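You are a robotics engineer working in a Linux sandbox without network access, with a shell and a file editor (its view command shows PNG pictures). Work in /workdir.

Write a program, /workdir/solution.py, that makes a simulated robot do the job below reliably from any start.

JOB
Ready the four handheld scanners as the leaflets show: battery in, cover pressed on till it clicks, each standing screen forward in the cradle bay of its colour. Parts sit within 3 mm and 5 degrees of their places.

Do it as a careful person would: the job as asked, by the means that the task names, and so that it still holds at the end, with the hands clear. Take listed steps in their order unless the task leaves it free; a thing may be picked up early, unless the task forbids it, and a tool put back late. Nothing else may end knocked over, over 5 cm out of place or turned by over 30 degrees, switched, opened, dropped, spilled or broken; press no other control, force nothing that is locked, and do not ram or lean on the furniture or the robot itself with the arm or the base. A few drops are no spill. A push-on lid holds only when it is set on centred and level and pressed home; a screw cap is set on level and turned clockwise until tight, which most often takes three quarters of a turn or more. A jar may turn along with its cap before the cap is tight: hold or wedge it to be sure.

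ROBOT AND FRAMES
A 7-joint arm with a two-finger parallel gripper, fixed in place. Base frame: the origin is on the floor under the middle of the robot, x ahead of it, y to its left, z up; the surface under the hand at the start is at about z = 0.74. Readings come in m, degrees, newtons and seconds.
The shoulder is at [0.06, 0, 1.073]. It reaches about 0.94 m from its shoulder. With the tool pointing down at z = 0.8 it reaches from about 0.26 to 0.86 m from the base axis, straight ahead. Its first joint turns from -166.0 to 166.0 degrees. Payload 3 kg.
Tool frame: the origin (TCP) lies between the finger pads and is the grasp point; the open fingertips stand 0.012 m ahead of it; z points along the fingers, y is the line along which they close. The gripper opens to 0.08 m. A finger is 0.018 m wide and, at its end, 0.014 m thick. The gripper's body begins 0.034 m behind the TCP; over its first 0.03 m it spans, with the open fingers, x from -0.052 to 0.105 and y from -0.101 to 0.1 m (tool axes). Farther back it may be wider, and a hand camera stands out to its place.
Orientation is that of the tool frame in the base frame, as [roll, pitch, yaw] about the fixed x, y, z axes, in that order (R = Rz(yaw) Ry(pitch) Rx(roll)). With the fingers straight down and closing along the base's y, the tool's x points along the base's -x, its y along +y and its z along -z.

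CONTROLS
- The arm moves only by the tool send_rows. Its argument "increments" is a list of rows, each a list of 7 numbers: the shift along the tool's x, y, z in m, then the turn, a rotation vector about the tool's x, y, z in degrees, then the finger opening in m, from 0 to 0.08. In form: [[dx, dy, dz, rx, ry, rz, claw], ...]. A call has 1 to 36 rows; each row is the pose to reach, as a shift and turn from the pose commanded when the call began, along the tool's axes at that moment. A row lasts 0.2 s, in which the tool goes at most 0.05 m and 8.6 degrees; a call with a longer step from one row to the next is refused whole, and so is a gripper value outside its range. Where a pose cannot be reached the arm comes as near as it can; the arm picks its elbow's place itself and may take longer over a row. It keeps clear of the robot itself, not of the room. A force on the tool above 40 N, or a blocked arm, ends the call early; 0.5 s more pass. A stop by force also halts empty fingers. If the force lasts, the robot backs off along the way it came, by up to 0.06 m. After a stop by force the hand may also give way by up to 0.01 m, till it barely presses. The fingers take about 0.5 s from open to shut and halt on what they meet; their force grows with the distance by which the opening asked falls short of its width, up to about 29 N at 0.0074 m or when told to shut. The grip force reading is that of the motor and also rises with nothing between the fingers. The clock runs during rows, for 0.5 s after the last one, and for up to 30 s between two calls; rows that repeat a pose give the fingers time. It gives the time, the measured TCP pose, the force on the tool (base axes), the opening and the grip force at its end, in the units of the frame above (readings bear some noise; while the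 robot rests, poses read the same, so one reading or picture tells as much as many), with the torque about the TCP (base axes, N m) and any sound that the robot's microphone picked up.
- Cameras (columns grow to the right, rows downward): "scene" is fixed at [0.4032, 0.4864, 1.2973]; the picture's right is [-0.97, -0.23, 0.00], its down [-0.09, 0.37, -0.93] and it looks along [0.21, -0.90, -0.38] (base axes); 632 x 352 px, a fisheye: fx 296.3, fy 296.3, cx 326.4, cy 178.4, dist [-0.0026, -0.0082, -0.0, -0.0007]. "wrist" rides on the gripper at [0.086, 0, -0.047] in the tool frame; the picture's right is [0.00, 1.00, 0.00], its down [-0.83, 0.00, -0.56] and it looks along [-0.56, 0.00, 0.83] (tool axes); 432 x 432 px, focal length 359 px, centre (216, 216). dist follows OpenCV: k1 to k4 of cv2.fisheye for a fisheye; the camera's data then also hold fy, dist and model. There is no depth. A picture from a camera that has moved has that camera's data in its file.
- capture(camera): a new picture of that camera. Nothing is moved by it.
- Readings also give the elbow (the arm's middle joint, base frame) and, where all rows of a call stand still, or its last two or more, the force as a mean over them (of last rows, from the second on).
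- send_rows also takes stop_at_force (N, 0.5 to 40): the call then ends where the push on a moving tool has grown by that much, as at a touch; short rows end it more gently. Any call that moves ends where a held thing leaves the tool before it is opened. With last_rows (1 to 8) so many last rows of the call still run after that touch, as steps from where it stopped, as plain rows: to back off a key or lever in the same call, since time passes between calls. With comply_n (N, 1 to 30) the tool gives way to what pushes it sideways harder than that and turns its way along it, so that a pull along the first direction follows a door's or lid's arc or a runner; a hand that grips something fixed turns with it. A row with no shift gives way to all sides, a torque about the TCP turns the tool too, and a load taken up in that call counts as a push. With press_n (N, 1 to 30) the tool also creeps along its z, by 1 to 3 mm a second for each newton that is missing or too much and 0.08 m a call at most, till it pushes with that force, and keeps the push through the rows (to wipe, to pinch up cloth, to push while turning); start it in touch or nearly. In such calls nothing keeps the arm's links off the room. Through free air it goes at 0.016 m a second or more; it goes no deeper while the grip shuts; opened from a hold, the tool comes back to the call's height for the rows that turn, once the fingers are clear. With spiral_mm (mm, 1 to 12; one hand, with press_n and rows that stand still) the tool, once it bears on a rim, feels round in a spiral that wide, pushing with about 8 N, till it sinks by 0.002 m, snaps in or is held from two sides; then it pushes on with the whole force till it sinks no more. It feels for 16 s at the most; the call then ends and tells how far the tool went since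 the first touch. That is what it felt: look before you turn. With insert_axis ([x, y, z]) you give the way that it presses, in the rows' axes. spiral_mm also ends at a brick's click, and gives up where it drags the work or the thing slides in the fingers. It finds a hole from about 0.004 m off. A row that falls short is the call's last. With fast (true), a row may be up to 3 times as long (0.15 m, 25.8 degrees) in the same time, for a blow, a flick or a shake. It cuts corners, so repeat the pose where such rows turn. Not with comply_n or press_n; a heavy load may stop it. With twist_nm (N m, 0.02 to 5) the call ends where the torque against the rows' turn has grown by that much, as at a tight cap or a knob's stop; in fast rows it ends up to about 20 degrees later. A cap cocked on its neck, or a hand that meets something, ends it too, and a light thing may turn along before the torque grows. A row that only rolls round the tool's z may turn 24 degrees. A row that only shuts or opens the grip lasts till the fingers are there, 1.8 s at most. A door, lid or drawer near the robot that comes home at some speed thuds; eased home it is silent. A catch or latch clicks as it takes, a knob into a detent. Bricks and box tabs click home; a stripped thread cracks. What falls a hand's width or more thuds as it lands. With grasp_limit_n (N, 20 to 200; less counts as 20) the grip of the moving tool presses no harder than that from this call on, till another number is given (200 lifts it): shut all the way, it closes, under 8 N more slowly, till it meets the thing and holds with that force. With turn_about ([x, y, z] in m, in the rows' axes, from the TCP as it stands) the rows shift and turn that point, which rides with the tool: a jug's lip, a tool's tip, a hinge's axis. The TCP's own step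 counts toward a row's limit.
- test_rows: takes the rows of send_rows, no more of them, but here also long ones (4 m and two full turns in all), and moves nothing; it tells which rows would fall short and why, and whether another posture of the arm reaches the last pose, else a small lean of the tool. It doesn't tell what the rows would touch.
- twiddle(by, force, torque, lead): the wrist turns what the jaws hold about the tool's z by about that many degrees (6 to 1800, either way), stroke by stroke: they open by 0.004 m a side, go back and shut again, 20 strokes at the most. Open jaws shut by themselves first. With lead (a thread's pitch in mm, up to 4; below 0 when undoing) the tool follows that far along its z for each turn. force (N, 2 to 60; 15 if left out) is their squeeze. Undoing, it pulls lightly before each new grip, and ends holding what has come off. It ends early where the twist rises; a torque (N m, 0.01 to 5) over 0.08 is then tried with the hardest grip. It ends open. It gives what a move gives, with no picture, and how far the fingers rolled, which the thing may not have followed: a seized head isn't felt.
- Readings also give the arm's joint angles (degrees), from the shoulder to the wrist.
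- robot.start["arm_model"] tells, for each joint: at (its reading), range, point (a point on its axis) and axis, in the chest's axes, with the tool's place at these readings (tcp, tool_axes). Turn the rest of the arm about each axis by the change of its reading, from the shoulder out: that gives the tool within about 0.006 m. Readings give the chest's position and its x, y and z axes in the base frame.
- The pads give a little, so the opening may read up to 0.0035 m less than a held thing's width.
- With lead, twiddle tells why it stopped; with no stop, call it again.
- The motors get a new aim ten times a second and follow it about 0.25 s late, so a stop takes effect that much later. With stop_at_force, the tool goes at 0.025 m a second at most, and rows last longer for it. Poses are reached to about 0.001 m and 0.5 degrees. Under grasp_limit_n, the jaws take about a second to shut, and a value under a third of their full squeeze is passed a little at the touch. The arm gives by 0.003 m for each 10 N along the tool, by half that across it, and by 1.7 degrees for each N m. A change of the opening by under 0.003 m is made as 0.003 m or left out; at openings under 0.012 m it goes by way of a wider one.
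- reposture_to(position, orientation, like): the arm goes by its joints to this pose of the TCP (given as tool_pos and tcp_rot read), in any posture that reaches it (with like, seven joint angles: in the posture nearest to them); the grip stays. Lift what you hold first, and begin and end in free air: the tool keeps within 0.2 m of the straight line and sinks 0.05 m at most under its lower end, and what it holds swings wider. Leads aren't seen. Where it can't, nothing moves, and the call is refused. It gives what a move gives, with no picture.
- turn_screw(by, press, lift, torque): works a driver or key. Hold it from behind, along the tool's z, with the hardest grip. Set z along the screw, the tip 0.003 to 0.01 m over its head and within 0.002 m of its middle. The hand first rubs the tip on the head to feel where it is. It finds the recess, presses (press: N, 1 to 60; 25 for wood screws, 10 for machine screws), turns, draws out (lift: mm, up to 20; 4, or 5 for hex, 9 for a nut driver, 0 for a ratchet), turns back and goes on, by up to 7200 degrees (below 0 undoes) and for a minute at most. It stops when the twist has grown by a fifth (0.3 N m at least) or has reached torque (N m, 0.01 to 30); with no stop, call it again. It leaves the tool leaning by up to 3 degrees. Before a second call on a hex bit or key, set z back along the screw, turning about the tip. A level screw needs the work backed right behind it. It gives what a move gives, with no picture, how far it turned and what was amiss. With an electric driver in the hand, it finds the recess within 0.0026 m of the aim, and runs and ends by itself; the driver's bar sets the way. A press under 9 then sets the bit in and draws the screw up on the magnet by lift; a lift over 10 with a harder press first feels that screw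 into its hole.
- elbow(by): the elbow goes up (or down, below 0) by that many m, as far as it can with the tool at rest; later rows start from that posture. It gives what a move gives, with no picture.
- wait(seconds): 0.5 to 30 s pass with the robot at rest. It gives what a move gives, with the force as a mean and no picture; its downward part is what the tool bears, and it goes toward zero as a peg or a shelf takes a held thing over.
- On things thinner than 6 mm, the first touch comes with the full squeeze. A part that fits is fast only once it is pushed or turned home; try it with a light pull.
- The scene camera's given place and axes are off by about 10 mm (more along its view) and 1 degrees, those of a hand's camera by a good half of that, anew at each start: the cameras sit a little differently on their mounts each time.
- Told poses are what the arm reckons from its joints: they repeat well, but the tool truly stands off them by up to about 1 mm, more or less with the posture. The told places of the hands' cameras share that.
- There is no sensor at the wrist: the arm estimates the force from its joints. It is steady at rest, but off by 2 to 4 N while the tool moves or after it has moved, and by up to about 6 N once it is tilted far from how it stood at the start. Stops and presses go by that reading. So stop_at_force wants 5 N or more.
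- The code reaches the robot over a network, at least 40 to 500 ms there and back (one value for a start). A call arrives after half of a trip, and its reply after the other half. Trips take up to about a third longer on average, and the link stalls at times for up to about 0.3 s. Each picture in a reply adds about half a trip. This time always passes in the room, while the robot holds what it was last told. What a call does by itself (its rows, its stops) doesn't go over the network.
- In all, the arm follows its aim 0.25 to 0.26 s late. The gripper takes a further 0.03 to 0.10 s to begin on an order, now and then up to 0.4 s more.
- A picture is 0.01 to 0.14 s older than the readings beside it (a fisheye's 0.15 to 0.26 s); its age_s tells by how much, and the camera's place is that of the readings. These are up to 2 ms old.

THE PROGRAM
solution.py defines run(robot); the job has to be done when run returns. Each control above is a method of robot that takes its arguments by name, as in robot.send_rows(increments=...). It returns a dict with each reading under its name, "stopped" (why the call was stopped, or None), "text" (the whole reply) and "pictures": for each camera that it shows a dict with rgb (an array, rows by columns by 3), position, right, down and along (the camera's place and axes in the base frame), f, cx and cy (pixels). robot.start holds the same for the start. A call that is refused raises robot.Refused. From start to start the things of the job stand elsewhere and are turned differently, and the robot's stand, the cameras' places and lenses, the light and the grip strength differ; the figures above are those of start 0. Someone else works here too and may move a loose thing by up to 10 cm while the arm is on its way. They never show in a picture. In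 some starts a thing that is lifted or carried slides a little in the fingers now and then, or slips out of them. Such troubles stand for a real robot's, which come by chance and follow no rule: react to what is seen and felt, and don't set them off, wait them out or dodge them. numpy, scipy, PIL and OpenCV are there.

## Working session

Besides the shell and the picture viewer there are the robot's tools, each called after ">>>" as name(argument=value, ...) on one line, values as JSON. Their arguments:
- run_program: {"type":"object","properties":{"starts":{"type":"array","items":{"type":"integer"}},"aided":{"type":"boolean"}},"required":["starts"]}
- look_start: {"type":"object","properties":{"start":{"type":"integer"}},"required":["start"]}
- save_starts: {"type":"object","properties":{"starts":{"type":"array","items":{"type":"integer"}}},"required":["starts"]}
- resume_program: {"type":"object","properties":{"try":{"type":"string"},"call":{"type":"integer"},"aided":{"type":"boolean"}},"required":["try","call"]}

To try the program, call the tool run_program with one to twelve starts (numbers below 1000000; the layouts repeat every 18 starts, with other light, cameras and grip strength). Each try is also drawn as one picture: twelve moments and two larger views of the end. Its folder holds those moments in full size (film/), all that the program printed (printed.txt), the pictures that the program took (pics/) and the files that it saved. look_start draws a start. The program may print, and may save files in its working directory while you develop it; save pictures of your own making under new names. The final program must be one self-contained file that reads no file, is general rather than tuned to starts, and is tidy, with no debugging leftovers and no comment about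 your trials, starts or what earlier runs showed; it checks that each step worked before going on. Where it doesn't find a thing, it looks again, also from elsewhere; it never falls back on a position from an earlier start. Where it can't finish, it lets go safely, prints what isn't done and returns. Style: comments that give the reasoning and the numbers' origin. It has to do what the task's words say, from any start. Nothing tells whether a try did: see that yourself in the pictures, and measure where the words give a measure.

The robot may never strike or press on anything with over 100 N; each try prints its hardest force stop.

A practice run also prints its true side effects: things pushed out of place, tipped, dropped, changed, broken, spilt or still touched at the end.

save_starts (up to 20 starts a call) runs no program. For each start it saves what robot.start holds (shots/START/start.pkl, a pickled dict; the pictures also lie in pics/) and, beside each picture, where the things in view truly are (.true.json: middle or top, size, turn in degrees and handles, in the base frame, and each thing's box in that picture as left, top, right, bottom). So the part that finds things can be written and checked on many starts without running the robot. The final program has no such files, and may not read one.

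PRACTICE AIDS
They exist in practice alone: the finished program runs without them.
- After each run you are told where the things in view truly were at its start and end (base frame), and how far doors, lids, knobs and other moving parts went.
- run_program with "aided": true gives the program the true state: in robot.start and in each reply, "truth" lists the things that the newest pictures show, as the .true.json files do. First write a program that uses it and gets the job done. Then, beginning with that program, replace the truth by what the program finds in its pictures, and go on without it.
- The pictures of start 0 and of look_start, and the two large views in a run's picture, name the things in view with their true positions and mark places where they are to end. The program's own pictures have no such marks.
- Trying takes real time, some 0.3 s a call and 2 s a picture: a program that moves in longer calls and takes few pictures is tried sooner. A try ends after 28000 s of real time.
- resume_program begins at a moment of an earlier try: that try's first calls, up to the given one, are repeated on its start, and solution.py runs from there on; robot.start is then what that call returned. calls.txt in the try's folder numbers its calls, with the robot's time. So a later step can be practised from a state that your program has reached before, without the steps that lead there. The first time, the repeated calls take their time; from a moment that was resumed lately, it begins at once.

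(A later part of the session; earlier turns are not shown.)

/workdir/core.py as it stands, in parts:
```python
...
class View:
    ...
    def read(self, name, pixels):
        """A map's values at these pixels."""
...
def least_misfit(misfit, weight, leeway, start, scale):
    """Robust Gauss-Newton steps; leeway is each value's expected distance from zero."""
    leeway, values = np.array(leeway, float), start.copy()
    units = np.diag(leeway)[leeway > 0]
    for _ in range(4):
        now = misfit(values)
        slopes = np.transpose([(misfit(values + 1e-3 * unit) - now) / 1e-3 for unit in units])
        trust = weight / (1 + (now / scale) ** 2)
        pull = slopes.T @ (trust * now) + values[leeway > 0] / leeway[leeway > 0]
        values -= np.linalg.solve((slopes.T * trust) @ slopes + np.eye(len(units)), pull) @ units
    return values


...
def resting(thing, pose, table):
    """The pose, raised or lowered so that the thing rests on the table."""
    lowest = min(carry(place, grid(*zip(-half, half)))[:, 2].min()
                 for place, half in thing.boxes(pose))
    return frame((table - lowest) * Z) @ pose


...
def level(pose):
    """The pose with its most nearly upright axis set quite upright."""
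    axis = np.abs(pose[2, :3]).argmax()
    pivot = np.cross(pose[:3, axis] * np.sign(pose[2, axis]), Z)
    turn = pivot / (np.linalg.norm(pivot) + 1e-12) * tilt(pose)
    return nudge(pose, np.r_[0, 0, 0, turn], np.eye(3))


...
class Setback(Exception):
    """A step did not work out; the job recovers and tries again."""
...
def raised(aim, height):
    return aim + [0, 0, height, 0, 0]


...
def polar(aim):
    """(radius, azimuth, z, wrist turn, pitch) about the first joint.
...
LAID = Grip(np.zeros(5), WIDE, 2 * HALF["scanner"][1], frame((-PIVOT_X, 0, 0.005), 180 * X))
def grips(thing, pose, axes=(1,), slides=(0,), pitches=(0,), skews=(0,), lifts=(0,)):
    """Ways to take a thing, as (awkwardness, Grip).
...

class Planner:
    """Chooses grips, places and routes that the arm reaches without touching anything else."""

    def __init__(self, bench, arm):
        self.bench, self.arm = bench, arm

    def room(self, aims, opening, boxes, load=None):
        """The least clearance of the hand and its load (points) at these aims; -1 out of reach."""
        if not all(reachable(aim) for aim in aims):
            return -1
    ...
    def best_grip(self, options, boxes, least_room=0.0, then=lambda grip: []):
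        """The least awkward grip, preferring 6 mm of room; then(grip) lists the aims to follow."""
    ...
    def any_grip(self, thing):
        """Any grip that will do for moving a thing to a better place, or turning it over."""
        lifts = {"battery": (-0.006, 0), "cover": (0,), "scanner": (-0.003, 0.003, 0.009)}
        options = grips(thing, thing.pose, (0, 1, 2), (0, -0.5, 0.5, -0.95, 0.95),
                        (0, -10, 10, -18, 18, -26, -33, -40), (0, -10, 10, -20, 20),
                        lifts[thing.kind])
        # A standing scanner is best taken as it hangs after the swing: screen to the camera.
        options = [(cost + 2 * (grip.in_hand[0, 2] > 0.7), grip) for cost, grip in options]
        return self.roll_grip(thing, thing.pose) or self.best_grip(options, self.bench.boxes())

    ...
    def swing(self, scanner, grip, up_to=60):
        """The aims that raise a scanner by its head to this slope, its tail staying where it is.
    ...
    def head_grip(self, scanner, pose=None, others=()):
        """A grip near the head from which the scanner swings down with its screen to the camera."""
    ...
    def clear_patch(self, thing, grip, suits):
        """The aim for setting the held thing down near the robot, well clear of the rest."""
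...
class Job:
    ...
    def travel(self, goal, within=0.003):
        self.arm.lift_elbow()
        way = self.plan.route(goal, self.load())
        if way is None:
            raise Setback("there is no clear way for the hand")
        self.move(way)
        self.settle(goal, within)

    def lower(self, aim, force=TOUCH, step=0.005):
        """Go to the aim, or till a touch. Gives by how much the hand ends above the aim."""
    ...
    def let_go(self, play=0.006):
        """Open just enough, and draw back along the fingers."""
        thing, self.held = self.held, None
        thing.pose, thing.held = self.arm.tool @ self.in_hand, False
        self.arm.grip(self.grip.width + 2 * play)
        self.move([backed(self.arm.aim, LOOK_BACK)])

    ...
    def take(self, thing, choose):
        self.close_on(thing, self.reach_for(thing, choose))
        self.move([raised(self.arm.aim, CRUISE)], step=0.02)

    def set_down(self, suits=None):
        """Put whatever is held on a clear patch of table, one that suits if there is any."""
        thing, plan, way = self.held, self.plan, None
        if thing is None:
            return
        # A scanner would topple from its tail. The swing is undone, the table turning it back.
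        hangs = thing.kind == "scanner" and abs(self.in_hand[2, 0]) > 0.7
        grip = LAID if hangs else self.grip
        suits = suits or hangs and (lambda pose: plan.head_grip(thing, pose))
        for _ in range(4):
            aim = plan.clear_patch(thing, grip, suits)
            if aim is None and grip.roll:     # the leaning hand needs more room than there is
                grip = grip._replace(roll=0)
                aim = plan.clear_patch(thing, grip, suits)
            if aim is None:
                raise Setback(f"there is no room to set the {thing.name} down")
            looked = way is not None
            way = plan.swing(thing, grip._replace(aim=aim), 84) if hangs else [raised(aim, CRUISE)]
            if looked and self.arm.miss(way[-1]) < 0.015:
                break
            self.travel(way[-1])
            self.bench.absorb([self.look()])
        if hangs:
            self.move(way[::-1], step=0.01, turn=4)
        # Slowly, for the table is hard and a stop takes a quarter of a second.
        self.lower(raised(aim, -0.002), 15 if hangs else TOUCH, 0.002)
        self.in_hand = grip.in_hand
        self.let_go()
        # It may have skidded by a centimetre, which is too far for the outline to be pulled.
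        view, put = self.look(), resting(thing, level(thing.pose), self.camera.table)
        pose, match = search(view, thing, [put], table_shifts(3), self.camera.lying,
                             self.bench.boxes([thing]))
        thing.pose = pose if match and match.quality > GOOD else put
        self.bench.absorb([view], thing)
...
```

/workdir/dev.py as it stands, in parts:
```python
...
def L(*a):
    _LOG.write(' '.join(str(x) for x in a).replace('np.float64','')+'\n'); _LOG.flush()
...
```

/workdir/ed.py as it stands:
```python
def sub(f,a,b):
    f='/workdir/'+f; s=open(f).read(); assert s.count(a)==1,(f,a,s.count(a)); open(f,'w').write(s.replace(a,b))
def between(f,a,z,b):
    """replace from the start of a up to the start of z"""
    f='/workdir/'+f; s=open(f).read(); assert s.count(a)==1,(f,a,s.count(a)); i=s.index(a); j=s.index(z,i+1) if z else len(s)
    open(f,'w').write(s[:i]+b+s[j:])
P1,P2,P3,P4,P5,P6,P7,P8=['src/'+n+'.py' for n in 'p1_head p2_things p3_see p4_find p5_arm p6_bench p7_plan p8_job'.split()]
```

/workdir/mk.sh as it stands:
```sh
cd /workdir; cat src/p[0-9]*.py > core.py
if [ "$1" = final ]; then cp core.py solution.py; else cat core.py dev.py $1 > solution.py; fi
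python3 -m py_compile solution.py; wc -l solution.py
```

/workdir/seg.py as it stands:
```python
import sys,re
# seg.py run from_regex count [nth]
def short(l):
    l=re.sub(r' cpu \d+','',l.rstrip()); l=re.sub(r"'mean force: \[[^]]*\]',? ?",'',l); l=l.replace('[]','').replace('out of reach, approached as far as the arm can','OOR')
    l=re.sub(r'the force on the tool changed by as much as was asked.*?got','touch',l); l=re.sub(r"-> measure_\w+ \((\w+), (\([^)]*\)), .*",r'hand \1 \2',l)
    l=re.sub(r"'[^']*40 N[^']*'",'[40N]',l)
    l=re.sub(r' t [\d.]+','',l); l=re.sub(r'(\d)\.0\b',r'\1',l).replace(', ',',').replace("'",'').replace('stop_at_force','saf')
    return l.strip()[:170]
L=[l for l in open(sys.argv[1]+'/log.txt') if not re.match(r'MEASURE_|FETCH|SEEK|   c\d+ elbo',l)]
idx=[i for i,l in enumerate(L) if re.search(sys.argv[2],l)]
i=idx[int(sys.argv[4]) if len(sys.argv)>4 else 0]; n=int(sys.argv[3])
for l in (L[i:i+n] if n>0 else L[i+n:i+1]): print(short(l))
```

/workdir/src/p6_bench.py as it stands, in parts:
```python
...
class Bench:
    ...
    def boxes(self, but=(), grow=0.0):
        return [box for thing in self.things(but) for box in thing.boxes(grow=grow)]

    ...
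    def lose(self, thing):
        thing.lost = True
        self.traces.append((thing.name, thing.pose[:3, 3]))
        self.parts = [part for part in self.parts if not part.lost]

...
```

>>> run_program(starts=[5,6,7,9,10,12], aided=true)

```text
start 5: the program ran to its end; ended at 807 s after 420 calls; force stops 0; side effects: none; picture: runs/027_start5/film.png
truly, at the start (base frame, m): yellow handheld scanner middle [0.416, 0.431, 0.752], turned 143.0 degrees; blue battery middle [0.251, 0.611, 0.748], turned 151.0 degrees; red handheld scanner middle [0.332, 0.577, 0.752], turned -52.0 degrees; blue battery middle [0.088, 0.685, 0.748], turned -177.0 degrees; green handheld scanner middle [0.62, 0.398, 0.752], turned -64.0 degrees; blue battery middle [0.216, 0.818, 0.748], turned 85.0 degrees; white handheld scanner middle [0.407, 0.54, 0.752], turned 135.0 degrees; blue battery middle [0.311, 0.706, 0.748], turned -34.0 degrees; black battery cover middle [0.713, 0.319, 0.746], turned 54.0 degrees; black battery cover middle [0.799, 0.245, 0.746], turned 133.0 degrees; black battery cover middle [0.805, 0.395, 0.746], turned -130.0 degrees; black battery cover middle [0.618, 0.129, 0.746], turned -15.0 degrees
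truly, at the end (base frame, m): yellow handheld scanner middle [0.458, 0.717, 0.831], turned 135.0 degrees; red handheld scanner middle [0.52, 0.653, 0.831], turned 135.0 degrees; green handheld scanner middle [0.582, 0.591, 0.831], turned 135.0 degrees; white handheld scanner middle [0.645, 0.53, 0.831], turned 135.0 degrees; black battery cover middle [0.471, 0.73, 0.835], turned -45.0 degrees
Setback: the battery slipped out of the fingers.
Setback: the fingers did not get the battery.
Setback: the cover slipped out of the fingers.
Setback: the yellow scanner slipped out of the fingers.
Setback: the red scanner slipped out of the fingers.
Setback: the green scanner slipped out of the fingers.

start 6: the program ran to its end; ended at 663 s after 377 calls; force stops 0; side effects: none; picture: runs/027_start6/film.png
truly, at the start (base frame, m): yellow handheld scanner middle [0.624, 0.066, 0.752], turned 91.0 degrees; blue battery middle [0.498, 0.069, 0.748], turned 159.0 degrees; red handheld scanner middle [0.464, 0.287, 0.752], turned 95.0 degrees; blue battery middle [0.475, 0.199, 0.748], turned 71.0 degrees; green handheld scanner middle [0.611, -0.026, 0.752], turned 76.0 degrees; blue battery middle [0.572, 0.376, 0.748], turned -42.0 degrees; white handheld scanner middle [0.633, 0.167, 0.752], turned 91.0 degrees; blue battery middle [0.532, 0.473, 0.748], turned -174.0 degrees; black battery cover middle [0.512, -0.188, 0.746], turned -56.0 degrees; black battery cover middle [0.606, -0.15, 0.746], turned 3.0 degrees; black battery cover middle [0.693, -0.349, 0.746], turned 166.0 degrees; black battery cover middle [0.693, -0.153, 0.746], turned 155.0 degrees
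truly, at the end (base frame, m): yellow handheld scanner middle [0.779, 0.232, 0.831], turned 90.0 degrees; red handheld scanner middle [0.779, 0.144, 0.831], turned 90.0 degrees; green handheld scanner middle [0.779, 0.057, 0.831], turned 90.0 degrees; white handheld scanner middle [0.78, -0.032, 0.831], turned 90.0 degrees; black battery cover middle [0.798, 0.232, 0.835], turned -90.0 degrees
Setback: the battery slipped out of the fingers.
Setback: the cover slipped out of the fingers.
Setback: the yellow scanner slipped out of the fingers.
Setback: the red scanner slipped out of the fingers.
Setback: the green scanner slipped out of the fingers.

start 7: the program ran to its end; ended at 775 s after 439 calls; force stops 0; side effects: none; picture: runs/027_start7/film.png
truly, at the start (base frame, m): yellow handheld scanner middle [0.441, 0.359, 0.752], turned -44.0 degrees; blue battery middle [0.269, 0.739, 0.748], turned -52.0 degrees; red handheld scanner middle [0.321, 0.598, 0.752], turned -155.0 degrees; blue battery middle [0.164, 0.683, 0.748], turned -150.0 degrees; green handheld scanner middle [0.567, 0.38, 0.752], turned 135.0 degrees; blue battery middle [0.271, 0.501, 0.748], turned 39.0 degrees; white handheld scanner middle [0.386, 0.435, 0.752], turned 141.0 degrees; blue battery middle [0.24, 0.815, 0.748], turned 62.0 degrees; black battery cover middle [0.574, 0.251, 0.746], turned -14.0 degrees; black battery cover middle [0.495, 0.16, 0.746], turned 133.0 degrees; black battery cover middle [0.747, 0.381, 0.746], turned -14.0 degrees; black battery cover middle [0.834, 0.289, 0.746], turned 59.0 degrees
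truly, at the end (base frame, m): yellow handheld scanner middle [0.494, 0.68, 0.831], turned 135.0 degrees; red handheld scanner middle [0.556, 0.618, 0.831], turned 135.0 degrees; green handheld scanner middle [0.618, 0.555, 0.831], turned 135.0 degrees; white handheld scanner middle [0.68, 0.494, 0.831], turned 136.0 degrees
Setback: the battery slipped out of the fingers.
Setback: the fingers did not get the battery.
Setback: the cover slipped out of the fingers.
Setback: the cover slipped out of the fingers.
Setback: the red scanner slipped out of the fingers.
Setback: the green scanner slipped out of the fingers.
Setback: the white scanner slipped out of the fingers.

start 9: the program crashed; ended at 1926 s after 1001 calls; force stops 0; side effects: hh green is still touched; picture: runs/027_start9/film.png
truly, at the start (base frame, m): yellow handheld scanner middle [0.616, 0.34, 0.752], turned 151.0 degrees; blue battery middle [0.41, 0.346, 0.748], turned 27.0 degrees; red handheld scanner middle [0.535, 0.206, 0.752], turned -85.0 degrees; blue battery middle [0.689, 0.192, 0.748], turned -147.0 degrees; green handheld scanner middle [0.499, -0.084, 0.752], turned -152.0 degrees; blue battery middle [0.743, 0.522, 0.748], turned 7.0 degrees; white handheld scanner middle [0.634, 0.047, 0.752], turned 95.0 degrees; blue battery middle [0.772, 0.311, 0.748], turned 143.0 degrees; black battery cover middle [0.615, -0.331, 0.746], turned 160.0 degrees; black battery cover middle [0.511, -0.332, 0.746], turned -171.0 degrees; black battery cover middle [0.704, -0.213, 0.746], turned -36.0 degrees; black battery cover middle [0.721, -0.378, 0.746], turned -143.0 degrees
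truly, at the end (base frame, m): yellow handheld scanner middle [0.779, 0.181, 0.831], turned 90.0 degrees; red handheld scanner middle [0.78, 0.094, 0.831], turned 89.0 degrees; green handheld scanner middle [0.517, 0.358, 0.768], turned 127.0 degrees; white handheld scanner middle [0.78, -0.082, 0.831], turned 90.0 degrees; black battery cover middle [0.525, 0.341, 0.768], turned 16.0 degrees
ck: the red scanner slipped out of the fingers.
Setback: the green scanner slipped out of the fingers.
Setback: the green scanner slipped out of the fingers.
Setback: the green scanner is not where it was put.
Setback: the green scanner is not where it was put.
Setback: the green scanner is not where it was put.
Setback: the green scanner is not where it was put.
Setback: the green scanner is not where it was put.
Setback: the green scanner is not where it was put.
Setback: the green scanner is not where it was put.
Setback: the green scanner is not where it was put.
Setback: the green scanner is not where it was put.
Traceback (most recent call last):
  File "solution.py", line 2080, in run
    try: _run(_R(robot))
         ~~~~^^^^^^^^^^^
  File "solution.py", line 1999, in run
    job.work()
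    ~~~~~~~~^^
  File "solution.py", line 1969, in work
    self.attempt(self.dock, scanner)
    ~~~~~~~~~~~~^^^^^^^^^^^^^^^^^^^^
  File "solution.py", line 1952, in attempt
    step(*arguments)
    ~~~~^^^^^^^^^^^^
  File "solution.py", line 2061, in g
    try: r=f(s,*a,**k)
           ~^^^^^^^^^^
  File "solution.py", line 1895, in dock
    self.make_way(scanner)
    ~~~~~~~~~~~~~^^^^^^^^^
  File "solution.py", line 1817, in make_way
    self.shift(scanner, suits)
    ~~~~~~~~~~^^^^^^^^^^^^^^^^
  File "solution.py", line 2061, in g
    try: r=f(s,*a,**k)
           ~^^^^^^^^^^
  File "solution.py", line 1667, in shift
    self.take(thing, lambda: self.plan.any_grip(thing))
    ~~~~~~~~~^^^^^^^^^^^^^^^^^^^^^^^^^^^^^^^^^^^^^^^^^^
  File "solution.py", line 1627, in take
    self.move([raised(self.arm.aim, CRUISE)], step=0.02)
    ~~~~~~~~~^^^^^^^^^^^^^^^^^^^^^^^^^^^^^^^^^^^^^^^^^^^
  File "solution.py", line 1429, in move
    stopped = self.arm.follow(aims, **how)
  File "solution.py", line 785, in follow
    return self.send(path, **how)
           ~~~~~~~~~^^^^^^^^^^^^^
  File "solution.py", line 764, in send
    self.note(self.robot.send_rows(increments=np.array(rows).tolist(), **how))
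              ~~~~~~~~~~~~~~~~~~~~^^^^^^^^^^^^^^^^^^^^^^^^^^^^^^^^^^^^^^^^^^^
  File "solution.py", line 2019, in f
    if _T['calls']>1000: raise RuntimeError('too many calls')
                         ^^^^^^^^^^^^^^^^^^^^^^^^^^^^^^^^^^^^
RuntimeError: too many calls

start 10: the program ran to its end; ended at 787 s after 410 calls; force stops 0; side effects: none; picture: runs/027_start10/film.png
truly, at the start (base frame, m): yellow handheld scanner middle [0.633, 0.006, 0.752], turned 79.0 degrees; blue battery middle [0.681, 0.33, 0.748], turned 87.0 degrees; red handheld scanner middle [0.566, 0.238, 0.752], turned -24.0 degrees; blue battery middle [0.786, 0.394, 0.748], turned -33.0 degrees; green handheld scanner middle [0.685, -0.295, 0.752], turned 0.0 degrees; blue battery middle [0.448, 0.329, 0.748], turned -119.0 degrees; white handheld scanner middle [0.551, 0.106, 0.752], turned -88.0 degrees; blue battery middle [0.644, 0.486, 0.748], turned 85.0 degrees; black battery cover middle [0.479, -0.024, 0.746], turned -79.0 degrees; black battery cover middle [0.6, -0.344, 0.746], turned 145.0 degrees; black battery cover middle [0.788, -0.252, 0.746], turned -137.0 degrees; black battery cover middle [0.482, -0.11, 0.746], turned -11.0 degrees
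truly, at the end (base frame, m): yellow handheld scanner middle [0.78, 0.182, 0.831], turned 90.0 degrees; red handheld scanner middle [0.781, 0.094, 0.831], turned 90.0 degrees; green handheld scanner middle [0.78, 0.006, 0.831], turned 90.0 degrees; white handheld scanner middle [0.78, -0.083, 0.831], turned 90.0 degrees; black battery cover middle [0.798, 0.182, 0.835], turned -90.0 degrees
Setback: the battery slipped out of the fingers.
Setback: the green scanner is no longer where it was.
Setback: the cover slipped out of the fingers.
Setback: the yellow scanner slipped out of the fingers.

start 12: the program ran to its end; ended at 640 s after 366 calls; force stops 0; side effects: none; picture: runs/027_start12/film.png
truly, at the start (base frame, m): yellow handheld scanner middle [0.534, 0.012, 0.752], turned -97.0 degrees; blue battery middle [0.677, 0.298, 0.748], turned -150.0 degrees; red handheld scanner middle [0.625, 0.179, 0.752], turned 89.0 degrees; blue battery middle [0.562, 0.351, 0.748], turned 7.0 degrees; green handheld scanner middle [0.743, -0.188, 0.752], turned 72.0 degrees; blue battery middle [0.64, 0.44, 0.748], turned -160.0 degrees; white handheld scanner middle [0.616, 0.098, 0.752], turned 91.0 degrees; blue battery middle [0.79, 0.343, 0.748], turned 51.0 degrees; black battery cover middle [0.534, -0.343, 0.746], turned -25.0 degrees; black battery cover middle [0.574, -0.236, 0.746], turned -36.0 degrees; black battery cover middle [0.399, -0.028, 0.746], turned 69.0 degrees; black battery cover middle [0.676, -0.335, 0.746], turned -21.0 degrees
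truly, at the end (base frame, m): yellow handheld scanner middle [0.78, 0.182, 0.831], turned 90.0 degrees; red handheld scanner middle [0.78, 0.094, 0.831], turned 90.0 degrees; green handheld scanner middle [0.78, 0.006, 0.831], turned 91.0 degrees; white handheld scanner middle [0.78, -0.082, 0.831], turned 90.0 degrees
Setback: the battery slipped out of the fingers.
Setback: the yellow scanner slipped out of the fingers.
Setback: the red scanner slipped out of the fingers.
Setback: the green scanner slipped out of the fingers.
```

```bash
cd /workdir; python3 seg.py runs/027_start9 'green scanner slipped' 100 0 | grep -v -E '^(c[0-9]+ send [0-9]+  )' | cut -c1-160
```

```text
!! SETBACK the green scanner slipped out of the fingers
RECOVER
INSPECT
LOOK v092 c354
LOOK v093 c356
LOOK v094 c358
LOOK v095 c360
fit contradicted white scanner q 0.78 seen 0.81 d ([-0.3,1.1,-0.3],[0,0,0.2]) (T,white han,[-1.7,-0.3,0.4],95,0)
fit in_berth green scanner q 0.57 seen 0.60 d ([5.8,-6.1,2],[-1.1,-0.9,-6]) (T,green han,[0.2,-2,-2.7],90,91)
fit in_berth green scanner q 0.29 seen 0.80 d ([-0.2,-5,-3],[1.4,-0,-5.5]) (T,green han,[-4.8,-3.1,-8.7],90,91)
fit in_berth green scanner q 0.43 seen 0.80 d ([2.4,-7.5,2.9],[-5.4,0.9,-3.2]) (T,green han,[1.1,-0.6,-6.2],90,91)
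fit in_berth green scanner q 0.21 seen 0.84 d ([0.9,-3.7,-3.8],[3.6,0.3,-0.1]) (T,green han,[-5.5,-4.5,-7.7],90,91)
fit contradicted white scanner q 0.78 seen 0.81 d ([0,0,-0.3],[0,0,-0]) (T,white han,[-1.7,-0.4,0.3],95,0)
-> seek
DOCK green scanner
SET_DOWN
SHIFT green scanner
REACH_FOR green scanner
SET_DOWN
LOOK v096 c363
fit contradicted green scanner q 0.64 seen 0.93 d ([0.3,1.1,0.1],[0.6,0.9,-0.6]) (T,green han,[-1.2,-0.7,0.9],90,91)
c365 send 18 {saf: 7} [779.6,13.4,902.2] F [0.6,-1.8,1] o 0.0377 0 q [-7,41,10,84,-8,56,-85]
-> lower [-0.2,0.1,0.1] [-0.03,-0.2]
-> reach_for ([0.72,1.059,0.902,89.275,0],(0.038),(0.024))
SET_DOWN
LOOK v097 c369
LOOK v098 c371
LOOK v099 c373
LOOK v100 c375
c378 send 16 {saf: 15} [408.9,360.2,764] F [1.7,-1.9,0] o 0 31 q [45,28,1,135,4,17,-53] [stopped in row 9: the held thing left the tool; the commanded pose is n
!! SETBACK the green scanner slipped out of the fingers
RECOVER
INSPECT
LOOK v101 c382
LOOK v102 c384
LOOK v103 c386
LOOK v104 c388
fit in_berth green scanner q 0.00 seen 0.00 d ([0,0,0],[0,0,0]) (T,red handh,[-0.8,-88.1,0.4],89,90)
fit in_berth green scanner q 0.00 seen 0.00 d ([0,0,0],[0,0,0]) (T,red handh,[-0.8,-88.1,0.4],89,90)
fit in_berth green scanner q 0.00 seen 0.00 d ([0,0,0],[0,0,0]) (T,red handh,[-0.8,-88.1,0.4],89,90)
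fit in_berth green scanner q 0.00 seen 0.00 d ([0,0,0],[0,0,0]) (T,red handh,[-0.8,-88.1,0.4],89,90)
fit contradicted green scanner q 0.71 seen 1.00 d ([0.2,-0.2,-0.1],[0,0,-0]) (T,green han,[-0.5,-0.6,0.6],12,90)
-> seek
DOCK green scanner
SET_DOWN
SHIFT green scanner
REACH_FOR green scanner
SET_DOWN
LOOK v105 c390
c392 send 17 {saf: 7} [395.9,499.7,782.9] F [1.7,-1.3,1.8] o 0.0385 0.1 q [67,36,-11,114,13,31,-53]
-> lower [-0,0.1,0.4] [0.02,0.1]
-> reach_for ([0.602,56.087,0.783,44.097,0],(0.038),(0.024))
SET_DOWN
LOOK v106 c396
c397 send 24 {saf: 7} [393.7,534.6,794.2] F [1.4,-0.9,-1.6] o 0.0238 40.1 q [76,40,-19,108,20,36,-13]
c398 send 8 {saf: 7} [394.1,534.4,782.6] F [1.3,-0.5,3.9] o 0.0238 40 q [76,41,-18,107,21,35,-14]
-> lower [0.6,0.6,2.1] [0.1,0]
LOOK v107 c401
REACH_FOR green scanner
SET_DOWN
LOOK v108 c406
c408 send 17 {saf: 7} [339.7,447.8,787.8] F [-0.2,-2.8,-1.4] o 0.0377 0.1 q [51,32,9,144,11,-26,-11]
-> lower [-0.1,-0.3,-0.6] [-0.1,0.1]
-> reach_for ([0.528,58.02,0.788,0.282,30],(0.038),(0.024))
SET_DOWN
```

```bash
cd /workdir; python3 seg.py runs/027_start9 'LOOK v108' 100 0 | grep -v -E '^(SET_DOWN|fit in_berth)' | cut -c1-160
```

```text
LOOK v108 c406
c407 send 2  [318.3,414.2,857.4] F [0.5,-0.7,-2.6] o 0.0377 0 q [49,15,11,155,10,-20,-10]
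c408 send 17 {saf: 7} [339.7,447.8,787.8] F [-0.2,-2.8,-1.4] o 0.0377 0.1 q [51,32,9,144,11,-26,-11]
-> lower [-0.1,-0.3,-0.6] [-0.1,0.1]
-> reach_for ([0.528,58.02,0.788,0.282,30],(0.038),(0.024))
c409 send 2  [339.7,447.9,787.9] F [-0.3,-3,-1.7] o 0.0238 39.6 q [51,32,9,144,10,-26,-11]
c410 send 4  [339.6,447.9,845.9] F [0.3,-2.3,-3.8] o 0.0238 40 q [52,21,9,147,12,-18,-12]
c411 send 21  [438.5,295.9,925.1] F [-0.2,-1.4,-0.3] o 0.0238 40.3 q [51,39,-17,89,6,113,-7]
LOOK v109 c412
c413 send 24 {saf: 7} [438.2,295.4,877.2] F [0.3,-0.7,-2.4] o 0.0238 40.7 q [52,44,-17,89,8,109,-7]
c414 send 7 {saf: 7} [438.6,295.3,867.4] F [-0.6,-0.9,-1.5] o 0.0238 40.2 q [52,45,-17,89,8,108,-7] ["stopped in row 7: touch"]
-> lower [0.3,-0.3,2] [-0.05,-0.1]
c415 send 2  [438.6,295.3,867.7] F [-0.4,-1.2,0.8] o 0.0357 0.1 q [52,45,-17,89,8,108,-7]
c416 send 4  [492.8,337.6,907.6] F [-2.4,-2.3,3] o 0.0357 0.1 q [47,56,-16,63,8,123,-6]
LOOK v110 c417
REACH_FOR green scanner
c418 send 16  [421.6,283.9,956.5] F [-0.1,-1,0.9] o 0.08 0 q [57,-5,-19,143,-3,42,2]
LOOK v111 c419
c420 send 2  [421.7,283.9,956.5] F [-0.1,-1.1,0.9] o 0.0375 0.2 q [57,-5,-19,143,-3,42,2]
c421 send 17 {saf: 7} [421.4,283.4,876.7] F [0.5,-2.2,1.3] o 0.0375 0 q [56,6,-18,146,4,29,-2]
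-> lower [-0,-0,-0] [-0.23,0.1]
-> reach_for ([0.459,38.103,0.877,0.332,0],(0.038),(0.024))
c422 send 2  [421.4,283.4,876.8] F [0.6,-2.2,1.2] o 0.0238 40.2 q [56,6,-18,146,4,29,-3]
c423 send 4  [421.6,283.4,934.7] F [-0.1,-2,-3.1] o 0.0238 40.1 q [56,-3,-18,144,-2,38,1]
c424 send 8  [508.9,350.3,905] F [0.4,-1.4,-4.1] o 0.0238 40.1 q [37,15,7,141,28,-9,-25]
LOOK v112 c425
c426 send 7  [540.1,375.6,904.7] F [0.2,-1.7,-3.9] o 0.0238 40 q [43,20,0,133,28,-5,-23]
LOOK v113 c427
c428 send 24  [453.8,307.2,812.6] F [-0.4,1.8,0.3] o 0.024 40 q [52,21,-8,144,30,3,-24]
c429 send 5  [446.3,302.2,784] F [2.1,-0.9,3.3] o 0.0238 40.3 q [56,25,-13,140,26,10,-19]
c430 send 16 {saf: 15} [444.6,300.9,767.9] F [1.5,-1.4,-0.3] o 0.0238 40.3 q [56,27,-14,137,24,16,-17] ["stopped in row 13: touch"]
c431 send 2  [445,301.2,769.5] F [1.3,-2.4,0] o 0.0238 39.8 q [57,27,-15,137,23,18,-17]
c432 send 8 {saf: 15} [445,301.2,767.7] F [0,-1.5,-0.6] o 0.0238 39.9 q [56,27,-14,137,24,17,-17] ["stopped in row 6: touch"]
-> lower [0.5,0.8,12.1] [-0.1,0.8]
c433 send 2  [444.2,300.8,767.5] F [0.2,-2.5,-0.5] o 0.0357 0.1 q [57,28,-15,137,23,18,-16]
c434 send 4  [444.7,300.6,847.3] F [0.3,-1.8,0.1] o 0.0357 0 q [63,15,-23,140,12,27,-9]
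LOOK v114 c435
fit contradicted green scanner q 0.08 seen 1.00 d ([1.8,2,0],[0,0,-6.9]) (T,green han,[-8.1,-9.5,-15.4],-50,90)
!! SETBACK the green scanner is not where it was put
RECOVER
c436 send 2  [444.7,300.7,847.2] F [0.2,-1.8,0.1] o 0.0357 0 q [63,15,-23,140,12,27,-9]
INSPECT
c437 send 8  [445.8,300.5,980.7] F [-0.4,-2.4,0.1] o 0.0357 0.1 q [63,-3,-25,137,-2,46,1]
c439 send 14  [422.3,381.9,1025.3] F [0.4,-1.3,-1.9] o 0.0357 0.1 q [63,0,-19,126,10,56,76]
LOOK v115 c440
c441 send 14  [423,283.4,1024.7] F [2.5,-1.1,0.4] o 0.0357 0 q [66,-8,-27,132,-4,63,3]
LOOK v116 c442
c444 send 14  [517.8,258.6,1024.6] F [0.5,0.2,0.4] o 0.0357 0 q [62,0,-30,126,-10,56,-76]
LOOK v117 c445
c447 send 17  [557.6,371.6,1025] F [1.5,-0.7,0.2] o 0.0357 0.1 q [59,12,-23,113,5,48,-175]
LOOK v118 c448
fit contradicted green scanner q 0.71 seen 1.00 d ([0,0,0.3],[0,-0.1,0]) (T,green han,[-0.3,-0.1,0.3],-50,90)
-> seek
DOCK green scanner
SHIFT green scanner
REACH_FOR green scanner
c450 send 8  [532.8,369.8,862.2] F [-0.8,-0.7,-1] o 0.0798 0.2 q [55,27,-17,116,13,39,-189]
LOOK v119 c451
c452 send 2  [532.4,370.7,862.4] F [-0.5,-1.5,-1] o 0.0385 0.1 q [55,27,-17,116,12,39,-189]
c453 send 17 {saf: 7} [532.8,370.3,782.7] F [0.4,-3,0.1] o 0.0385 0 q [53,37,-14,114,17,31,-191]
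-> lower [0.4,-0.4,0.2] [-0.2,-0]
-> reach_for ([0.6,38.117,0.783,180.081,0],(0.038),(0.024))
c454 send 2  [532.7,370.3,782.7] F [0,-3.1,-0.1] o 0.0238 39.9 q [53,37,-14,114,17,31,-191]
c455 send 4  [533,369.9,840.6] F [0.2,-2.8,-3.8] o 0.0238 39.4 q [56,30,-18,116,15,36,-190]
c456 send 4  [555.6,388,840.8] F [-1.2,-2.7,-4.4] o 0.0238 40 q [54,34,-17,109,14,40,-189]
LOOK v120 c457
c458 send 24 {saf: 7} [556.6,387.4,794.1] F [-0.1,-1.3,-0.9] o 0.0238 40.4 q [53,39,-16,108,17,36,-191]
c459 send 8 {saf: 7} [556.3,387.9,782.9] F [-1.1,0,2.5] o 0.0238 39.8 q [53,40,-15,107,17,34,-191]
-> lower [0.3,0.4,2.4] [0,-0]
c460 send 2  [556.5,387.2,782.9] F [-0.7,-1.6,0.5] o 0.0357 0.1 q [53,40,-15,108,17,34,-191]
c461 send 4  [556.2,387.3,862.5] F [0.1,-2.3,1.4] o 0.0357 0 q [55,31,-18,109,14,42,-189]
LOOK v121 c462
REACH_FOR green scanner
c463 send 24  [452.8,307.3,885.4] F [0.6,-1.1,0.3] o 0.08 0.1 q [97,18,-57,136,26,36,-32]
c464 send 5  [445.2,301.3,887.3] F [0.6,-2.7,2] o 0.08 0 q [101,17,-61,138,27,36,-19]
c467 send 8  [444.4,300.4,858.2] F [0.6,-1.8,-3] o 0.08 0 q [5,20,42,152,40,-23,-39]
LOOK v122 c468
c469 send 2  [444.8,301.2,858] F [1,-0.6,-3.3] o 0.0377 0 q [6,20,41,152,41,-23,-39]
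c470 send 18 {saf: 7} [476.3,326.2,788.2] F [1.1,-0.4,-1.3] o 0.0377 0.1 q [11,38,35,140,39,-30,-44]
-> lower [0.3,0.1,-0.2] [-0.17,0]
-> reach_for ([0.529,38.092,0.788,0.031,30],(0.038),(0.024))
c471 send 2  [476.4,326.2,788.3] F [1.2,-0.5,-1.5] o 0.0238 40.2 q [11,38,35,140,39,-30,-44]
c472 send 4  [476.4,325.5,845.6] F [0.9,-1.5,-4.9] o 0.0238 39.9 q [14,25,33,143,46,-21,-45]
c473 send 20  [438.3,296.4,925.9] F [0.1,-2.9,0.3] o 0.0238 40.6 q [65,44,-35,89,13,114,-14]
LOOK v123 c474
c475 send 24 {saf: 7} [438,295.8,879.1] F [-1.6,-3.6,-0.5] o 0.0238 39.9 q [64,48,-33,89,14,110,-14]
c476 send 8 {saf: 7} [438.4,295.7,867.3] F [-0.7,-4.2,3.3] o 0.0238 40.1 q [64,49,-32,89,15,109,-14] ["stopped in row 8: touch"]
-> lower [0.1,0.1,1.9] [0.11,0.1]
```

```bash
cd /workdir; cat > tmp/e.py <<'E'
exec(open('/workdir/ed.py').read())
sub(P7,'''class Planner:
''','''def hangs(in_hand):
    """Whether a scanner, held like this, is about upright with its screen to the camera."""
    return in_hand[0, 2] < -0.7


class Planner:
''')
sub(P7,'''        # A standing scanner is best taken as it hangs after the swing: screen to the camera.
        options = [(cost + 2 * (grip.in_hand[0, 2] > 0.7), grip) for cost, grip in options]
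''','''        if thing.kind == "scanner" and thing.pose[2, 0] > 0.7:    # only so can it be laid down
            options = [(cost + 3 * (not hangs(grip.in_hand)), grip) for cost, grip in options]
''')
between(P8,'        # A scanner would topple from its tail.','        for _ in range(4):\n            aim = plan.clear_patch','''        # A hanging scanner is laid on its screen: the swing is undone, the table turning it back.
        lay = thing.kind == "scanner" and hangs(self.in_hand)
        grip = LAID if lay else self.grip
        suits = suits or lay and (lambda pose: plan.head_grip(thing, pose))
''')
sub(P8,'84) if hangs else','84) if lay else')
sub(P8,'        if hangs:\n','        if lay:\n')
sub(P8,'15 if hangs else','15 if lay else')
sub(P7,'''        if thing.kind == "scanner" and thing.pose[2, 0] > 0.7:    # only so can it be laid down
''','''        # A standing scanner can be laid down only if it is held as it hangs after the swing.
        if thing.kind == "scanner" and thing.pose[2, 0] > 0.7:
''')
E
python3 tmp/e.py; grep -n 'hangs' src/*.py; cat inj2.py
```

```text
src/p7_plan.py:62:def hangs(in_hand):
src/p7_plan.py:138:        # A standing scanner can be laid down only if it is held as it hangs after the swing.
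src/p7_plan.py:140:            options = [(cost + 3 * (not hangs(grip.in_hand)), grip) for cost, grip in options]
src/p8_job.py:247:        lay = thing.kind == "scanner" and hangs(self.in_hand)
src/p8_job.py:443:        """Measure how the scanner hangs in the fingers. Gives the pitch that sets it upright."""
src/p8_job.py:513:                    raise Setback(f"the {scanner.name} hangs at the wrong angle for its bay")
# ===== fault injection (development only) =====
import random as _rnd
_J={'top':0,'blind':False}
_up2=upturned
def upturned(view,part):
    r=_up2(view,part)
    return (part.pose[2,2]<0) if _J['blind'] else r
_work=Job.work
def work(s):
    if 'seed' not in _J:
        _J['seed']=1; _rnd.seed(int(s.arm.robot.start['pictures']['wrist']['rgb'].astype(int).sum())); s.attempt(s.seek)
        for kind in ('battery','cover'):
            part=_rnd.choice([p for p in s.bench.loose(kind) if s.plan.plain_grip(p)]); part.pose=part.pose@frame(turn=180*X); _J['blind']=True
            L('!! INJECT upturn',kind); s.attempt(s.shift,part,partial(s.plan.plain_grip,part)); _J['blind']=False; L('!! INJECT done')
    _work(s)
Job.work=work
_raise=Job.raise_up
def raise_up(s,scanner):
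    _raise(s,scanner)
    if _J['top']<2 and _rnd.random()<0.6:
        _J['top']+=1; d=_rnd.choice((-22,-22,-22,15)); L('!! INJECT topple',scanner.name,d)
        a=s.arm.aim.copy(); a[4]+=d; s.move([raised(s.arm.aim,0.01),raised(a,0.01)]); s.arm.grip(0.07); s.move([backed(s.arm.aim,0.05)]) if 0 else None; s.arm.grip(0); s.check_hold()
Job.raise_up=raise_up
```

```bash
cd /workdir; cat > inj4.py <<'E'
# ===== fault injection (development only): leave scanners standing or on their side =====
import random as _rnd
_J={'n':0,'force':False}
_hangs=hangs
def hangs(h): return _J['force'] or _hangs(h)
_raise=Job.raise_up
def raise_up(s,scanner):
    _raise(s,scanner)
    if 'seed' not in _J: _J['seed']=1; _rnd.seed(int(s.arm.robot.start['pictures']['wrist']['rgb'].astype(int).sum()))
    if _J['n']<3 and scanner.name not in _J:
        _J['n']+=1; _J[scanner.name]=1; L('!! INJECT stand',scanner.name)
        g=s.grip._replace(aim=s.arm.aim,in_hand=s.in_hand); eff=s.plan.effort; want=_rnd.uniform(-100,190); rr=_rnd.uniform(.4,.66)
        s.plan.effort=lambda aim: abs(polar(aim)[3]-want)/50+10*abs(polar(aim)[0]-rr)+abs(polar(aim)[1]-20)/200
        aim=s.plan.clear_patch(scanner,g,None); del s.plan.effort
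        s.travel(raised(aim,0.03)); s.lower(raised(aim,-0.003),7,0.003); s.let_go(); scanner.pose=resting(scanner,level(scanner.pose),s.camera.table)
        if _rnd.random()<0.5:
            L('!! INJECT side'); ch=lambda: s.plan.best_grip(grips(scanner,scanner.pose,(2,),(0,),(0,),(0,),(0.003,)),s.bench.boxes())
            s.take(scanner,ch); _J['force']=True
            try: s.set_down()
            finally: _J['force']=False
        if not scanner.lost: s.bench.lose(scanner)
        raise Setback('injected '+scanner.name)
Job.raise_up=raise_up
E
sh mk.sh inj4.py
```

```text
2114 solution.py
```

>>> run_program(starts=[9,11,13,14,16,17], aided=true)

```text
start 9: the program ran to its end; ended at 988 s after 525 calls; force stops 0; side effects: none; picture: runs/028_start9/film.png
truly, at the start (base frame, m): yellow handheld scanner middle [0.616, 0.34, 0.752], turned 151.0 degrees; blue battery middle [0.41, 0.346, 0.748], turned 27.0 degrees; red handheld scanner middle [0.535, 0.206, 0.752], turned -85.0 degrees; blue battery middle [0.689, 0.192, 0.748], turned -147.0 degrees; green handheld scanner middle [0.499, -0.084, 0.752], turned -152.0 degrees; blue battery middle [0.743, 0.522, 0.748], turned 7.0 degrees; white handheld scanner middle [0.634, 0.047, 0.752], turned 95.0 degrees; blue battery middle [0.772, 0.311, 0.748], turned 143.0 degrees; black battery cover middle [0.615, -0.331, 0.746], turned 160.0 degrees; black battery cover middle [0.511, -0.332, 0.746], turned -171.0 degrees; black battery cover middle [0.704, -0.213, 0.746], turned -36.0 degrees; black battery cover middle [0.721, -0.378, 0.746], turned -143.0 degrees
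truly, at the end (base frame, m): yellow handheld scanner middle [0.78, 0.181, 0.831], turned 90.0 degrees; red handheld scanner middle [0.78, 0.093, 0.831], turned 90.0 degrees; green handheld scanner middle [0.781, 0.005, 0.831], turned 90.0 degrees; white handheld scanner middle [0.78, -0.082, 0.831], turned 90.0 degrees; black battery cover middle [0.798, 0.181, 0.835], turned -90.0 degrees
Setback: injected yellow scanner.
Setback: injected red scanner.
Setback: injected green scanner.

start 11: the program ran to its end; ended at 951 s after 498 calls; force stops 0; side effects: none; picture: runs/028_start11/film.png
truly, at the start (base frame, m): yellow handheld scanner middle [0.627, -0.052, 0.752], turned 93.0 degrees; blue battery middle [0.447, 0.206, 0.748], turned -175.0 degrees; red handheld scanner middle [0.593, 0.164, 0.752], turned 56.0 degrees; blue battery middle [0.762, 0.326, 0.748], turned 179.0 degrees; green handheld scanner middle [0.624, -0.128, 0.752], turned 89.0 degrees; blue battery middle [0.688, 0.353, 0.748], turned 113.0 degrees; white handheld scanner middle [0.512, 0.055, 0.752], turned 89.0 degrees; blue battery middle [0.443, 0.336, 0.748], turned 99.0 degrees; black battery cover middle [0.615, -0.209, 0.746], turned 109.0 degrees; black battery cover middle [0.48, -0.341, 0.746], turned -155.0 degrees; black battery cover middle [0.754, -0.284, 0.746], turned 67.0 degrees; black battery cover middle [0.708, -0.4, 0.746], turned 16.0 degrees
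truly, at the end (base frame, m): yellow handheld scanner middle [0.781, 0.132, 0.831], turned 90.0 degrees; red handheld scanner middle [0.781, 0.044, 0.831], turned 90.0 degrees; green handheld scanner middle [0.78, -0.044, 0.831], turned 90.0 degrees; white handheld scanner middle [0.78, -0.132, 0.831], turned 90.0 degrees; black battery cover middle [0.798, -0.132, 0.835], turned 90.0 degrees
Setback: injected yellow scanner.
Setback: injected red scanner.
Setback: injected green scanner.

start 13: the program ran to its end; ended at 988 s after 560 calls; force stops 0; side effects: none; picture: runs/028_start13/film.png
truly, at the start (base frame, m): yellow handheld scanner middle [0.607, -0.044, 0.752], turned 101.0 degrees; blue battery middle [0.631, 0.214, 0.748], turned 86.0 degrees; red handheld scanner middle [0.604, 0.061, 0.752], turned 78.0 degrees; blue battery middle [0.777, 0.336, 0.748], turned -85.0 degrees; green handheld scanner middle [0.614, -0.157, 0.752], turned 105.0 degrees; blue battery middle [0.771, 0.242, 0.748], turned -34.0 degrees; white handheld scanner middle [0.42, 0.177, 0.752], turned -42.0 degrees; blue battery middle [0.581, 0.391, 0.748], turned 62.0 degrees; black battery cover middle [0.628, -0.313, 0.746], turned -102.0 degrees; black battery cover middle [0.478, -0.287, 0.746], turned 22.0 degrees; black battery cover middle [0.759, -0.264, 0.746], turned 106.0 degrees; black battery cover middle [0.785, -0.379, 0.746], turned -18.0 degrees
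truly, at the end (base frame, m): yellow handheld scanner middle [0.382, 0.295, 0.77], turned -113.0 degrees; red handheld scanner middle [0.78, 0.044, 0.831], turned 90.0 degrees; green handheld scanner middle [0.78, -0.044, 0.831], turned 90.0 degrees; white handheld scanner middle [0.78, -0.131, 0.831], turned 90.0 degrees
Setback: injected yellow scanner.
Setback: the yellow scanner is not where it was put.
Setback: there is no way to take the yellow scanner.
Setback: there is no way to take the yellow scanner.
Setback: there is no way to take the yellow scanner.
Setback: there is no way to take the yellow scanner.
Setback: injected red scanner.
Setback: injected green scanner.
Setback: there is no way to take the yellow scanner.
Setback: there is no way to take the yellow scanner.
Setback: there is no way to take the yellow scanner.
Setback: there is no way to take the yellow scanner.
Setback: there is no way to take the yellow scanner.
Setback: there is no way to take the yellow scanner.
Setback: there is no way to take the yellow scanner.
Setback: there is no way to take the yellow scanner.
Not done: the yellow scanner (not in its bay).

start 14: the program ran to its end; ended at 974 s after 473 calls; force stops 0; side effects: none; picture: runs/028_start14/film.png
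truly, at the start (base frame, m): yellow handheld scanner middle [0.599, 0.031, 0.752], turned 105.0 degrees; blue battery middle [0.744, 0.352, 0.748], turned -104.0 degrees; red handheld scanner middle [0.442, 0.282, 0.752], turned 51.0 degrees; blue battery middle [0.742, 0.474, 0.748], turned 20.0 degrees; green handheld scanner middle [0.423, -0.005, 0.752], turned 73.0 degrees; blue battery middle [0.645, 0.401, 0.748], turned 179.0 degrees; white handheld scanner middle [0.617, 0.257, 0.752], turned 150.0 degrees; blue battery middle [0.515, 0.52, 0.748], turned 106.0 degrees; black battery cover middle [0.445, -0.202, 0.746], turned 107.0 degrees; black battery cover middle [0.533, -0.215, 0.746], turned 11.0 degrees; black battery cover middle [0.639, -0.106, 0.746], turned 91.0 degrees; black battery cover middle [0.67, -0.198, 0.746], turned 135.0 degrees
truly, at the end (base frame, m): yellow handheld scanner middle [0.78, 0.232, 0.831], turned 90.0 degrees; red handheld scanner middle [0.78, 0.144, 0.831], turned 90.0 degrees; green handheld scanner middle [0.78, 0.056, 0.831], turned 90.0 degrees; white handheld scanner middle [0.78, -0.033, 0.831], turned 90.0 degrees; black battery cover middle [0.798, 0.232, 0.835], turned 90.0 degrees; black battery cover middle [0.798, 0.144, 0.835], turned 90.0 degrees
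Setback: the yellow scanner is no longer where it was.
Setback: injected red scanner.
Setback: injected green scanner.

start 16: the program ran to its end; ended at 849 s after 469 calls; force stops 0; side effects: none; picture: runs/028_start16/film.png
truly, at the start (base frame, m): yellow handheld scanner middle [0.521, 0.365, 0.752], turned -51.0 degrees; blue battery middle [0.233, 0.622, 0.748], turned -7.0 degrees; red handheld scanner middle [0.38, 0.605, 0.752], turned 111.0 degrees; blue battery middle [0.305, 0.466, 0.748], turned 166.0 degrees; green handheld scanner middle [0.544, 0.222, 0.752], turned -48.0 degrees; blue battery middle [0.353, 0.728, 0.748], turned -103.0 degrees; white handheld scanner middle [0.436, 0.473, 0.752], turned 133.0 degrees; blue battery middle [0.276, 0.803, 0.748], turned 9.0 degrees; black battery cover middle [0.768, 0.133, 0.746], turned -143.0 degrees; black battery cover middle [0.685, 0.262, 0.746], turned -51.0 degrees; black battery cover middle [0.728, 0.327, 0.746], turned 41.0 degrees; black battery cover middle [0.79, 0.24, 0.746], turned -89.0 degrees
truly, at the end (base frame, m): yellow handheld scanner middle [0.529, 0.646, 0.831], turned 135.0 degrees; red handheld scanner middle [0.591, 0.583, 0.831], turned 134.0 degrees; green handheld scanner middle [0.652, 0.521, 0.831], turned 135.0 degrees; white handheld scanner middle [0.715, 0.458, 0.831], turned 135.0 degrees
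Setback: injected yellow scanner.
Setback: injected red scanner.
Setback: injected green scanner.

start 17: the program ran to its end; ended at 1103 s after 573 calls; force stops 0; side effects: none; picture: runs/028_start17/film.png
truly, at the start (base frame, m): yellow handheld scanner middle [0.628, -0.091, 0.752], turned 94.0 degrees; blue battery middle [0.47, -0.019, 0.748], turned 44.0 degrees; red handheld scanner middle [0.5, 0.166, 0.752], turned -11.0 degrees; blue battery middle [0.403, 0.186, 0.748], turned 178.0 degrees; green handheld scanner middle [0.628, -0.23, 0.752], turned 44.0 degrees; blue battery middle [0.65, 0.141, 0.748], turned -173.0 degrees; white handheld scanner middle [0.625, 0.008, 0.752], turned 85.0 degrees; blue battery middle [0.612, 0.35, 0.748], turned 101.0 degrees; black battery cover middle [0.451, -0.169, 0.746], turned -80.0 degrees; black battery cover middle [0.474, -0.394, 0.746], turned -13.0 degrees; black battery cover middle [0.609, -0.358, 0.746], turned 68.0 degrees
truly, at the end (base frame, m): yellow handheld scanner middle [0.781, 0.082, 0.831], turned 90.0 degrees; red handheld scanner middle [0.78, -0.005, 0.831], turned 90.0 degrees; green handheld scanner middle [0.78, -0.095, 0.831], turned 90.0 degrees; white handheld scanner middle [0.781, -0.182, 0.831], turned 90.0 degrees; black battery cover middle [0.799, -0.182, 0.835], turned 90.0 degrees; black battery cover middle [0.799, -0.005, 0.835], turned -90.0 degrees; black battery cover middle [0.798, -0.095, 0.835], turned 90.0 degrees
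Setback: the battery slipped out of the fingers.
Setback: there is no way to take the battery.
Setback: the battery slipped out of the fingers.
Setback: there is no way to take the battery.
Setback: the battery slipped out of the fingers.
Setback: there is no way to take the battery.
Setback: injected yellow scanner.
Setback: injected red scanner.
Setback: injected green scanner.
```

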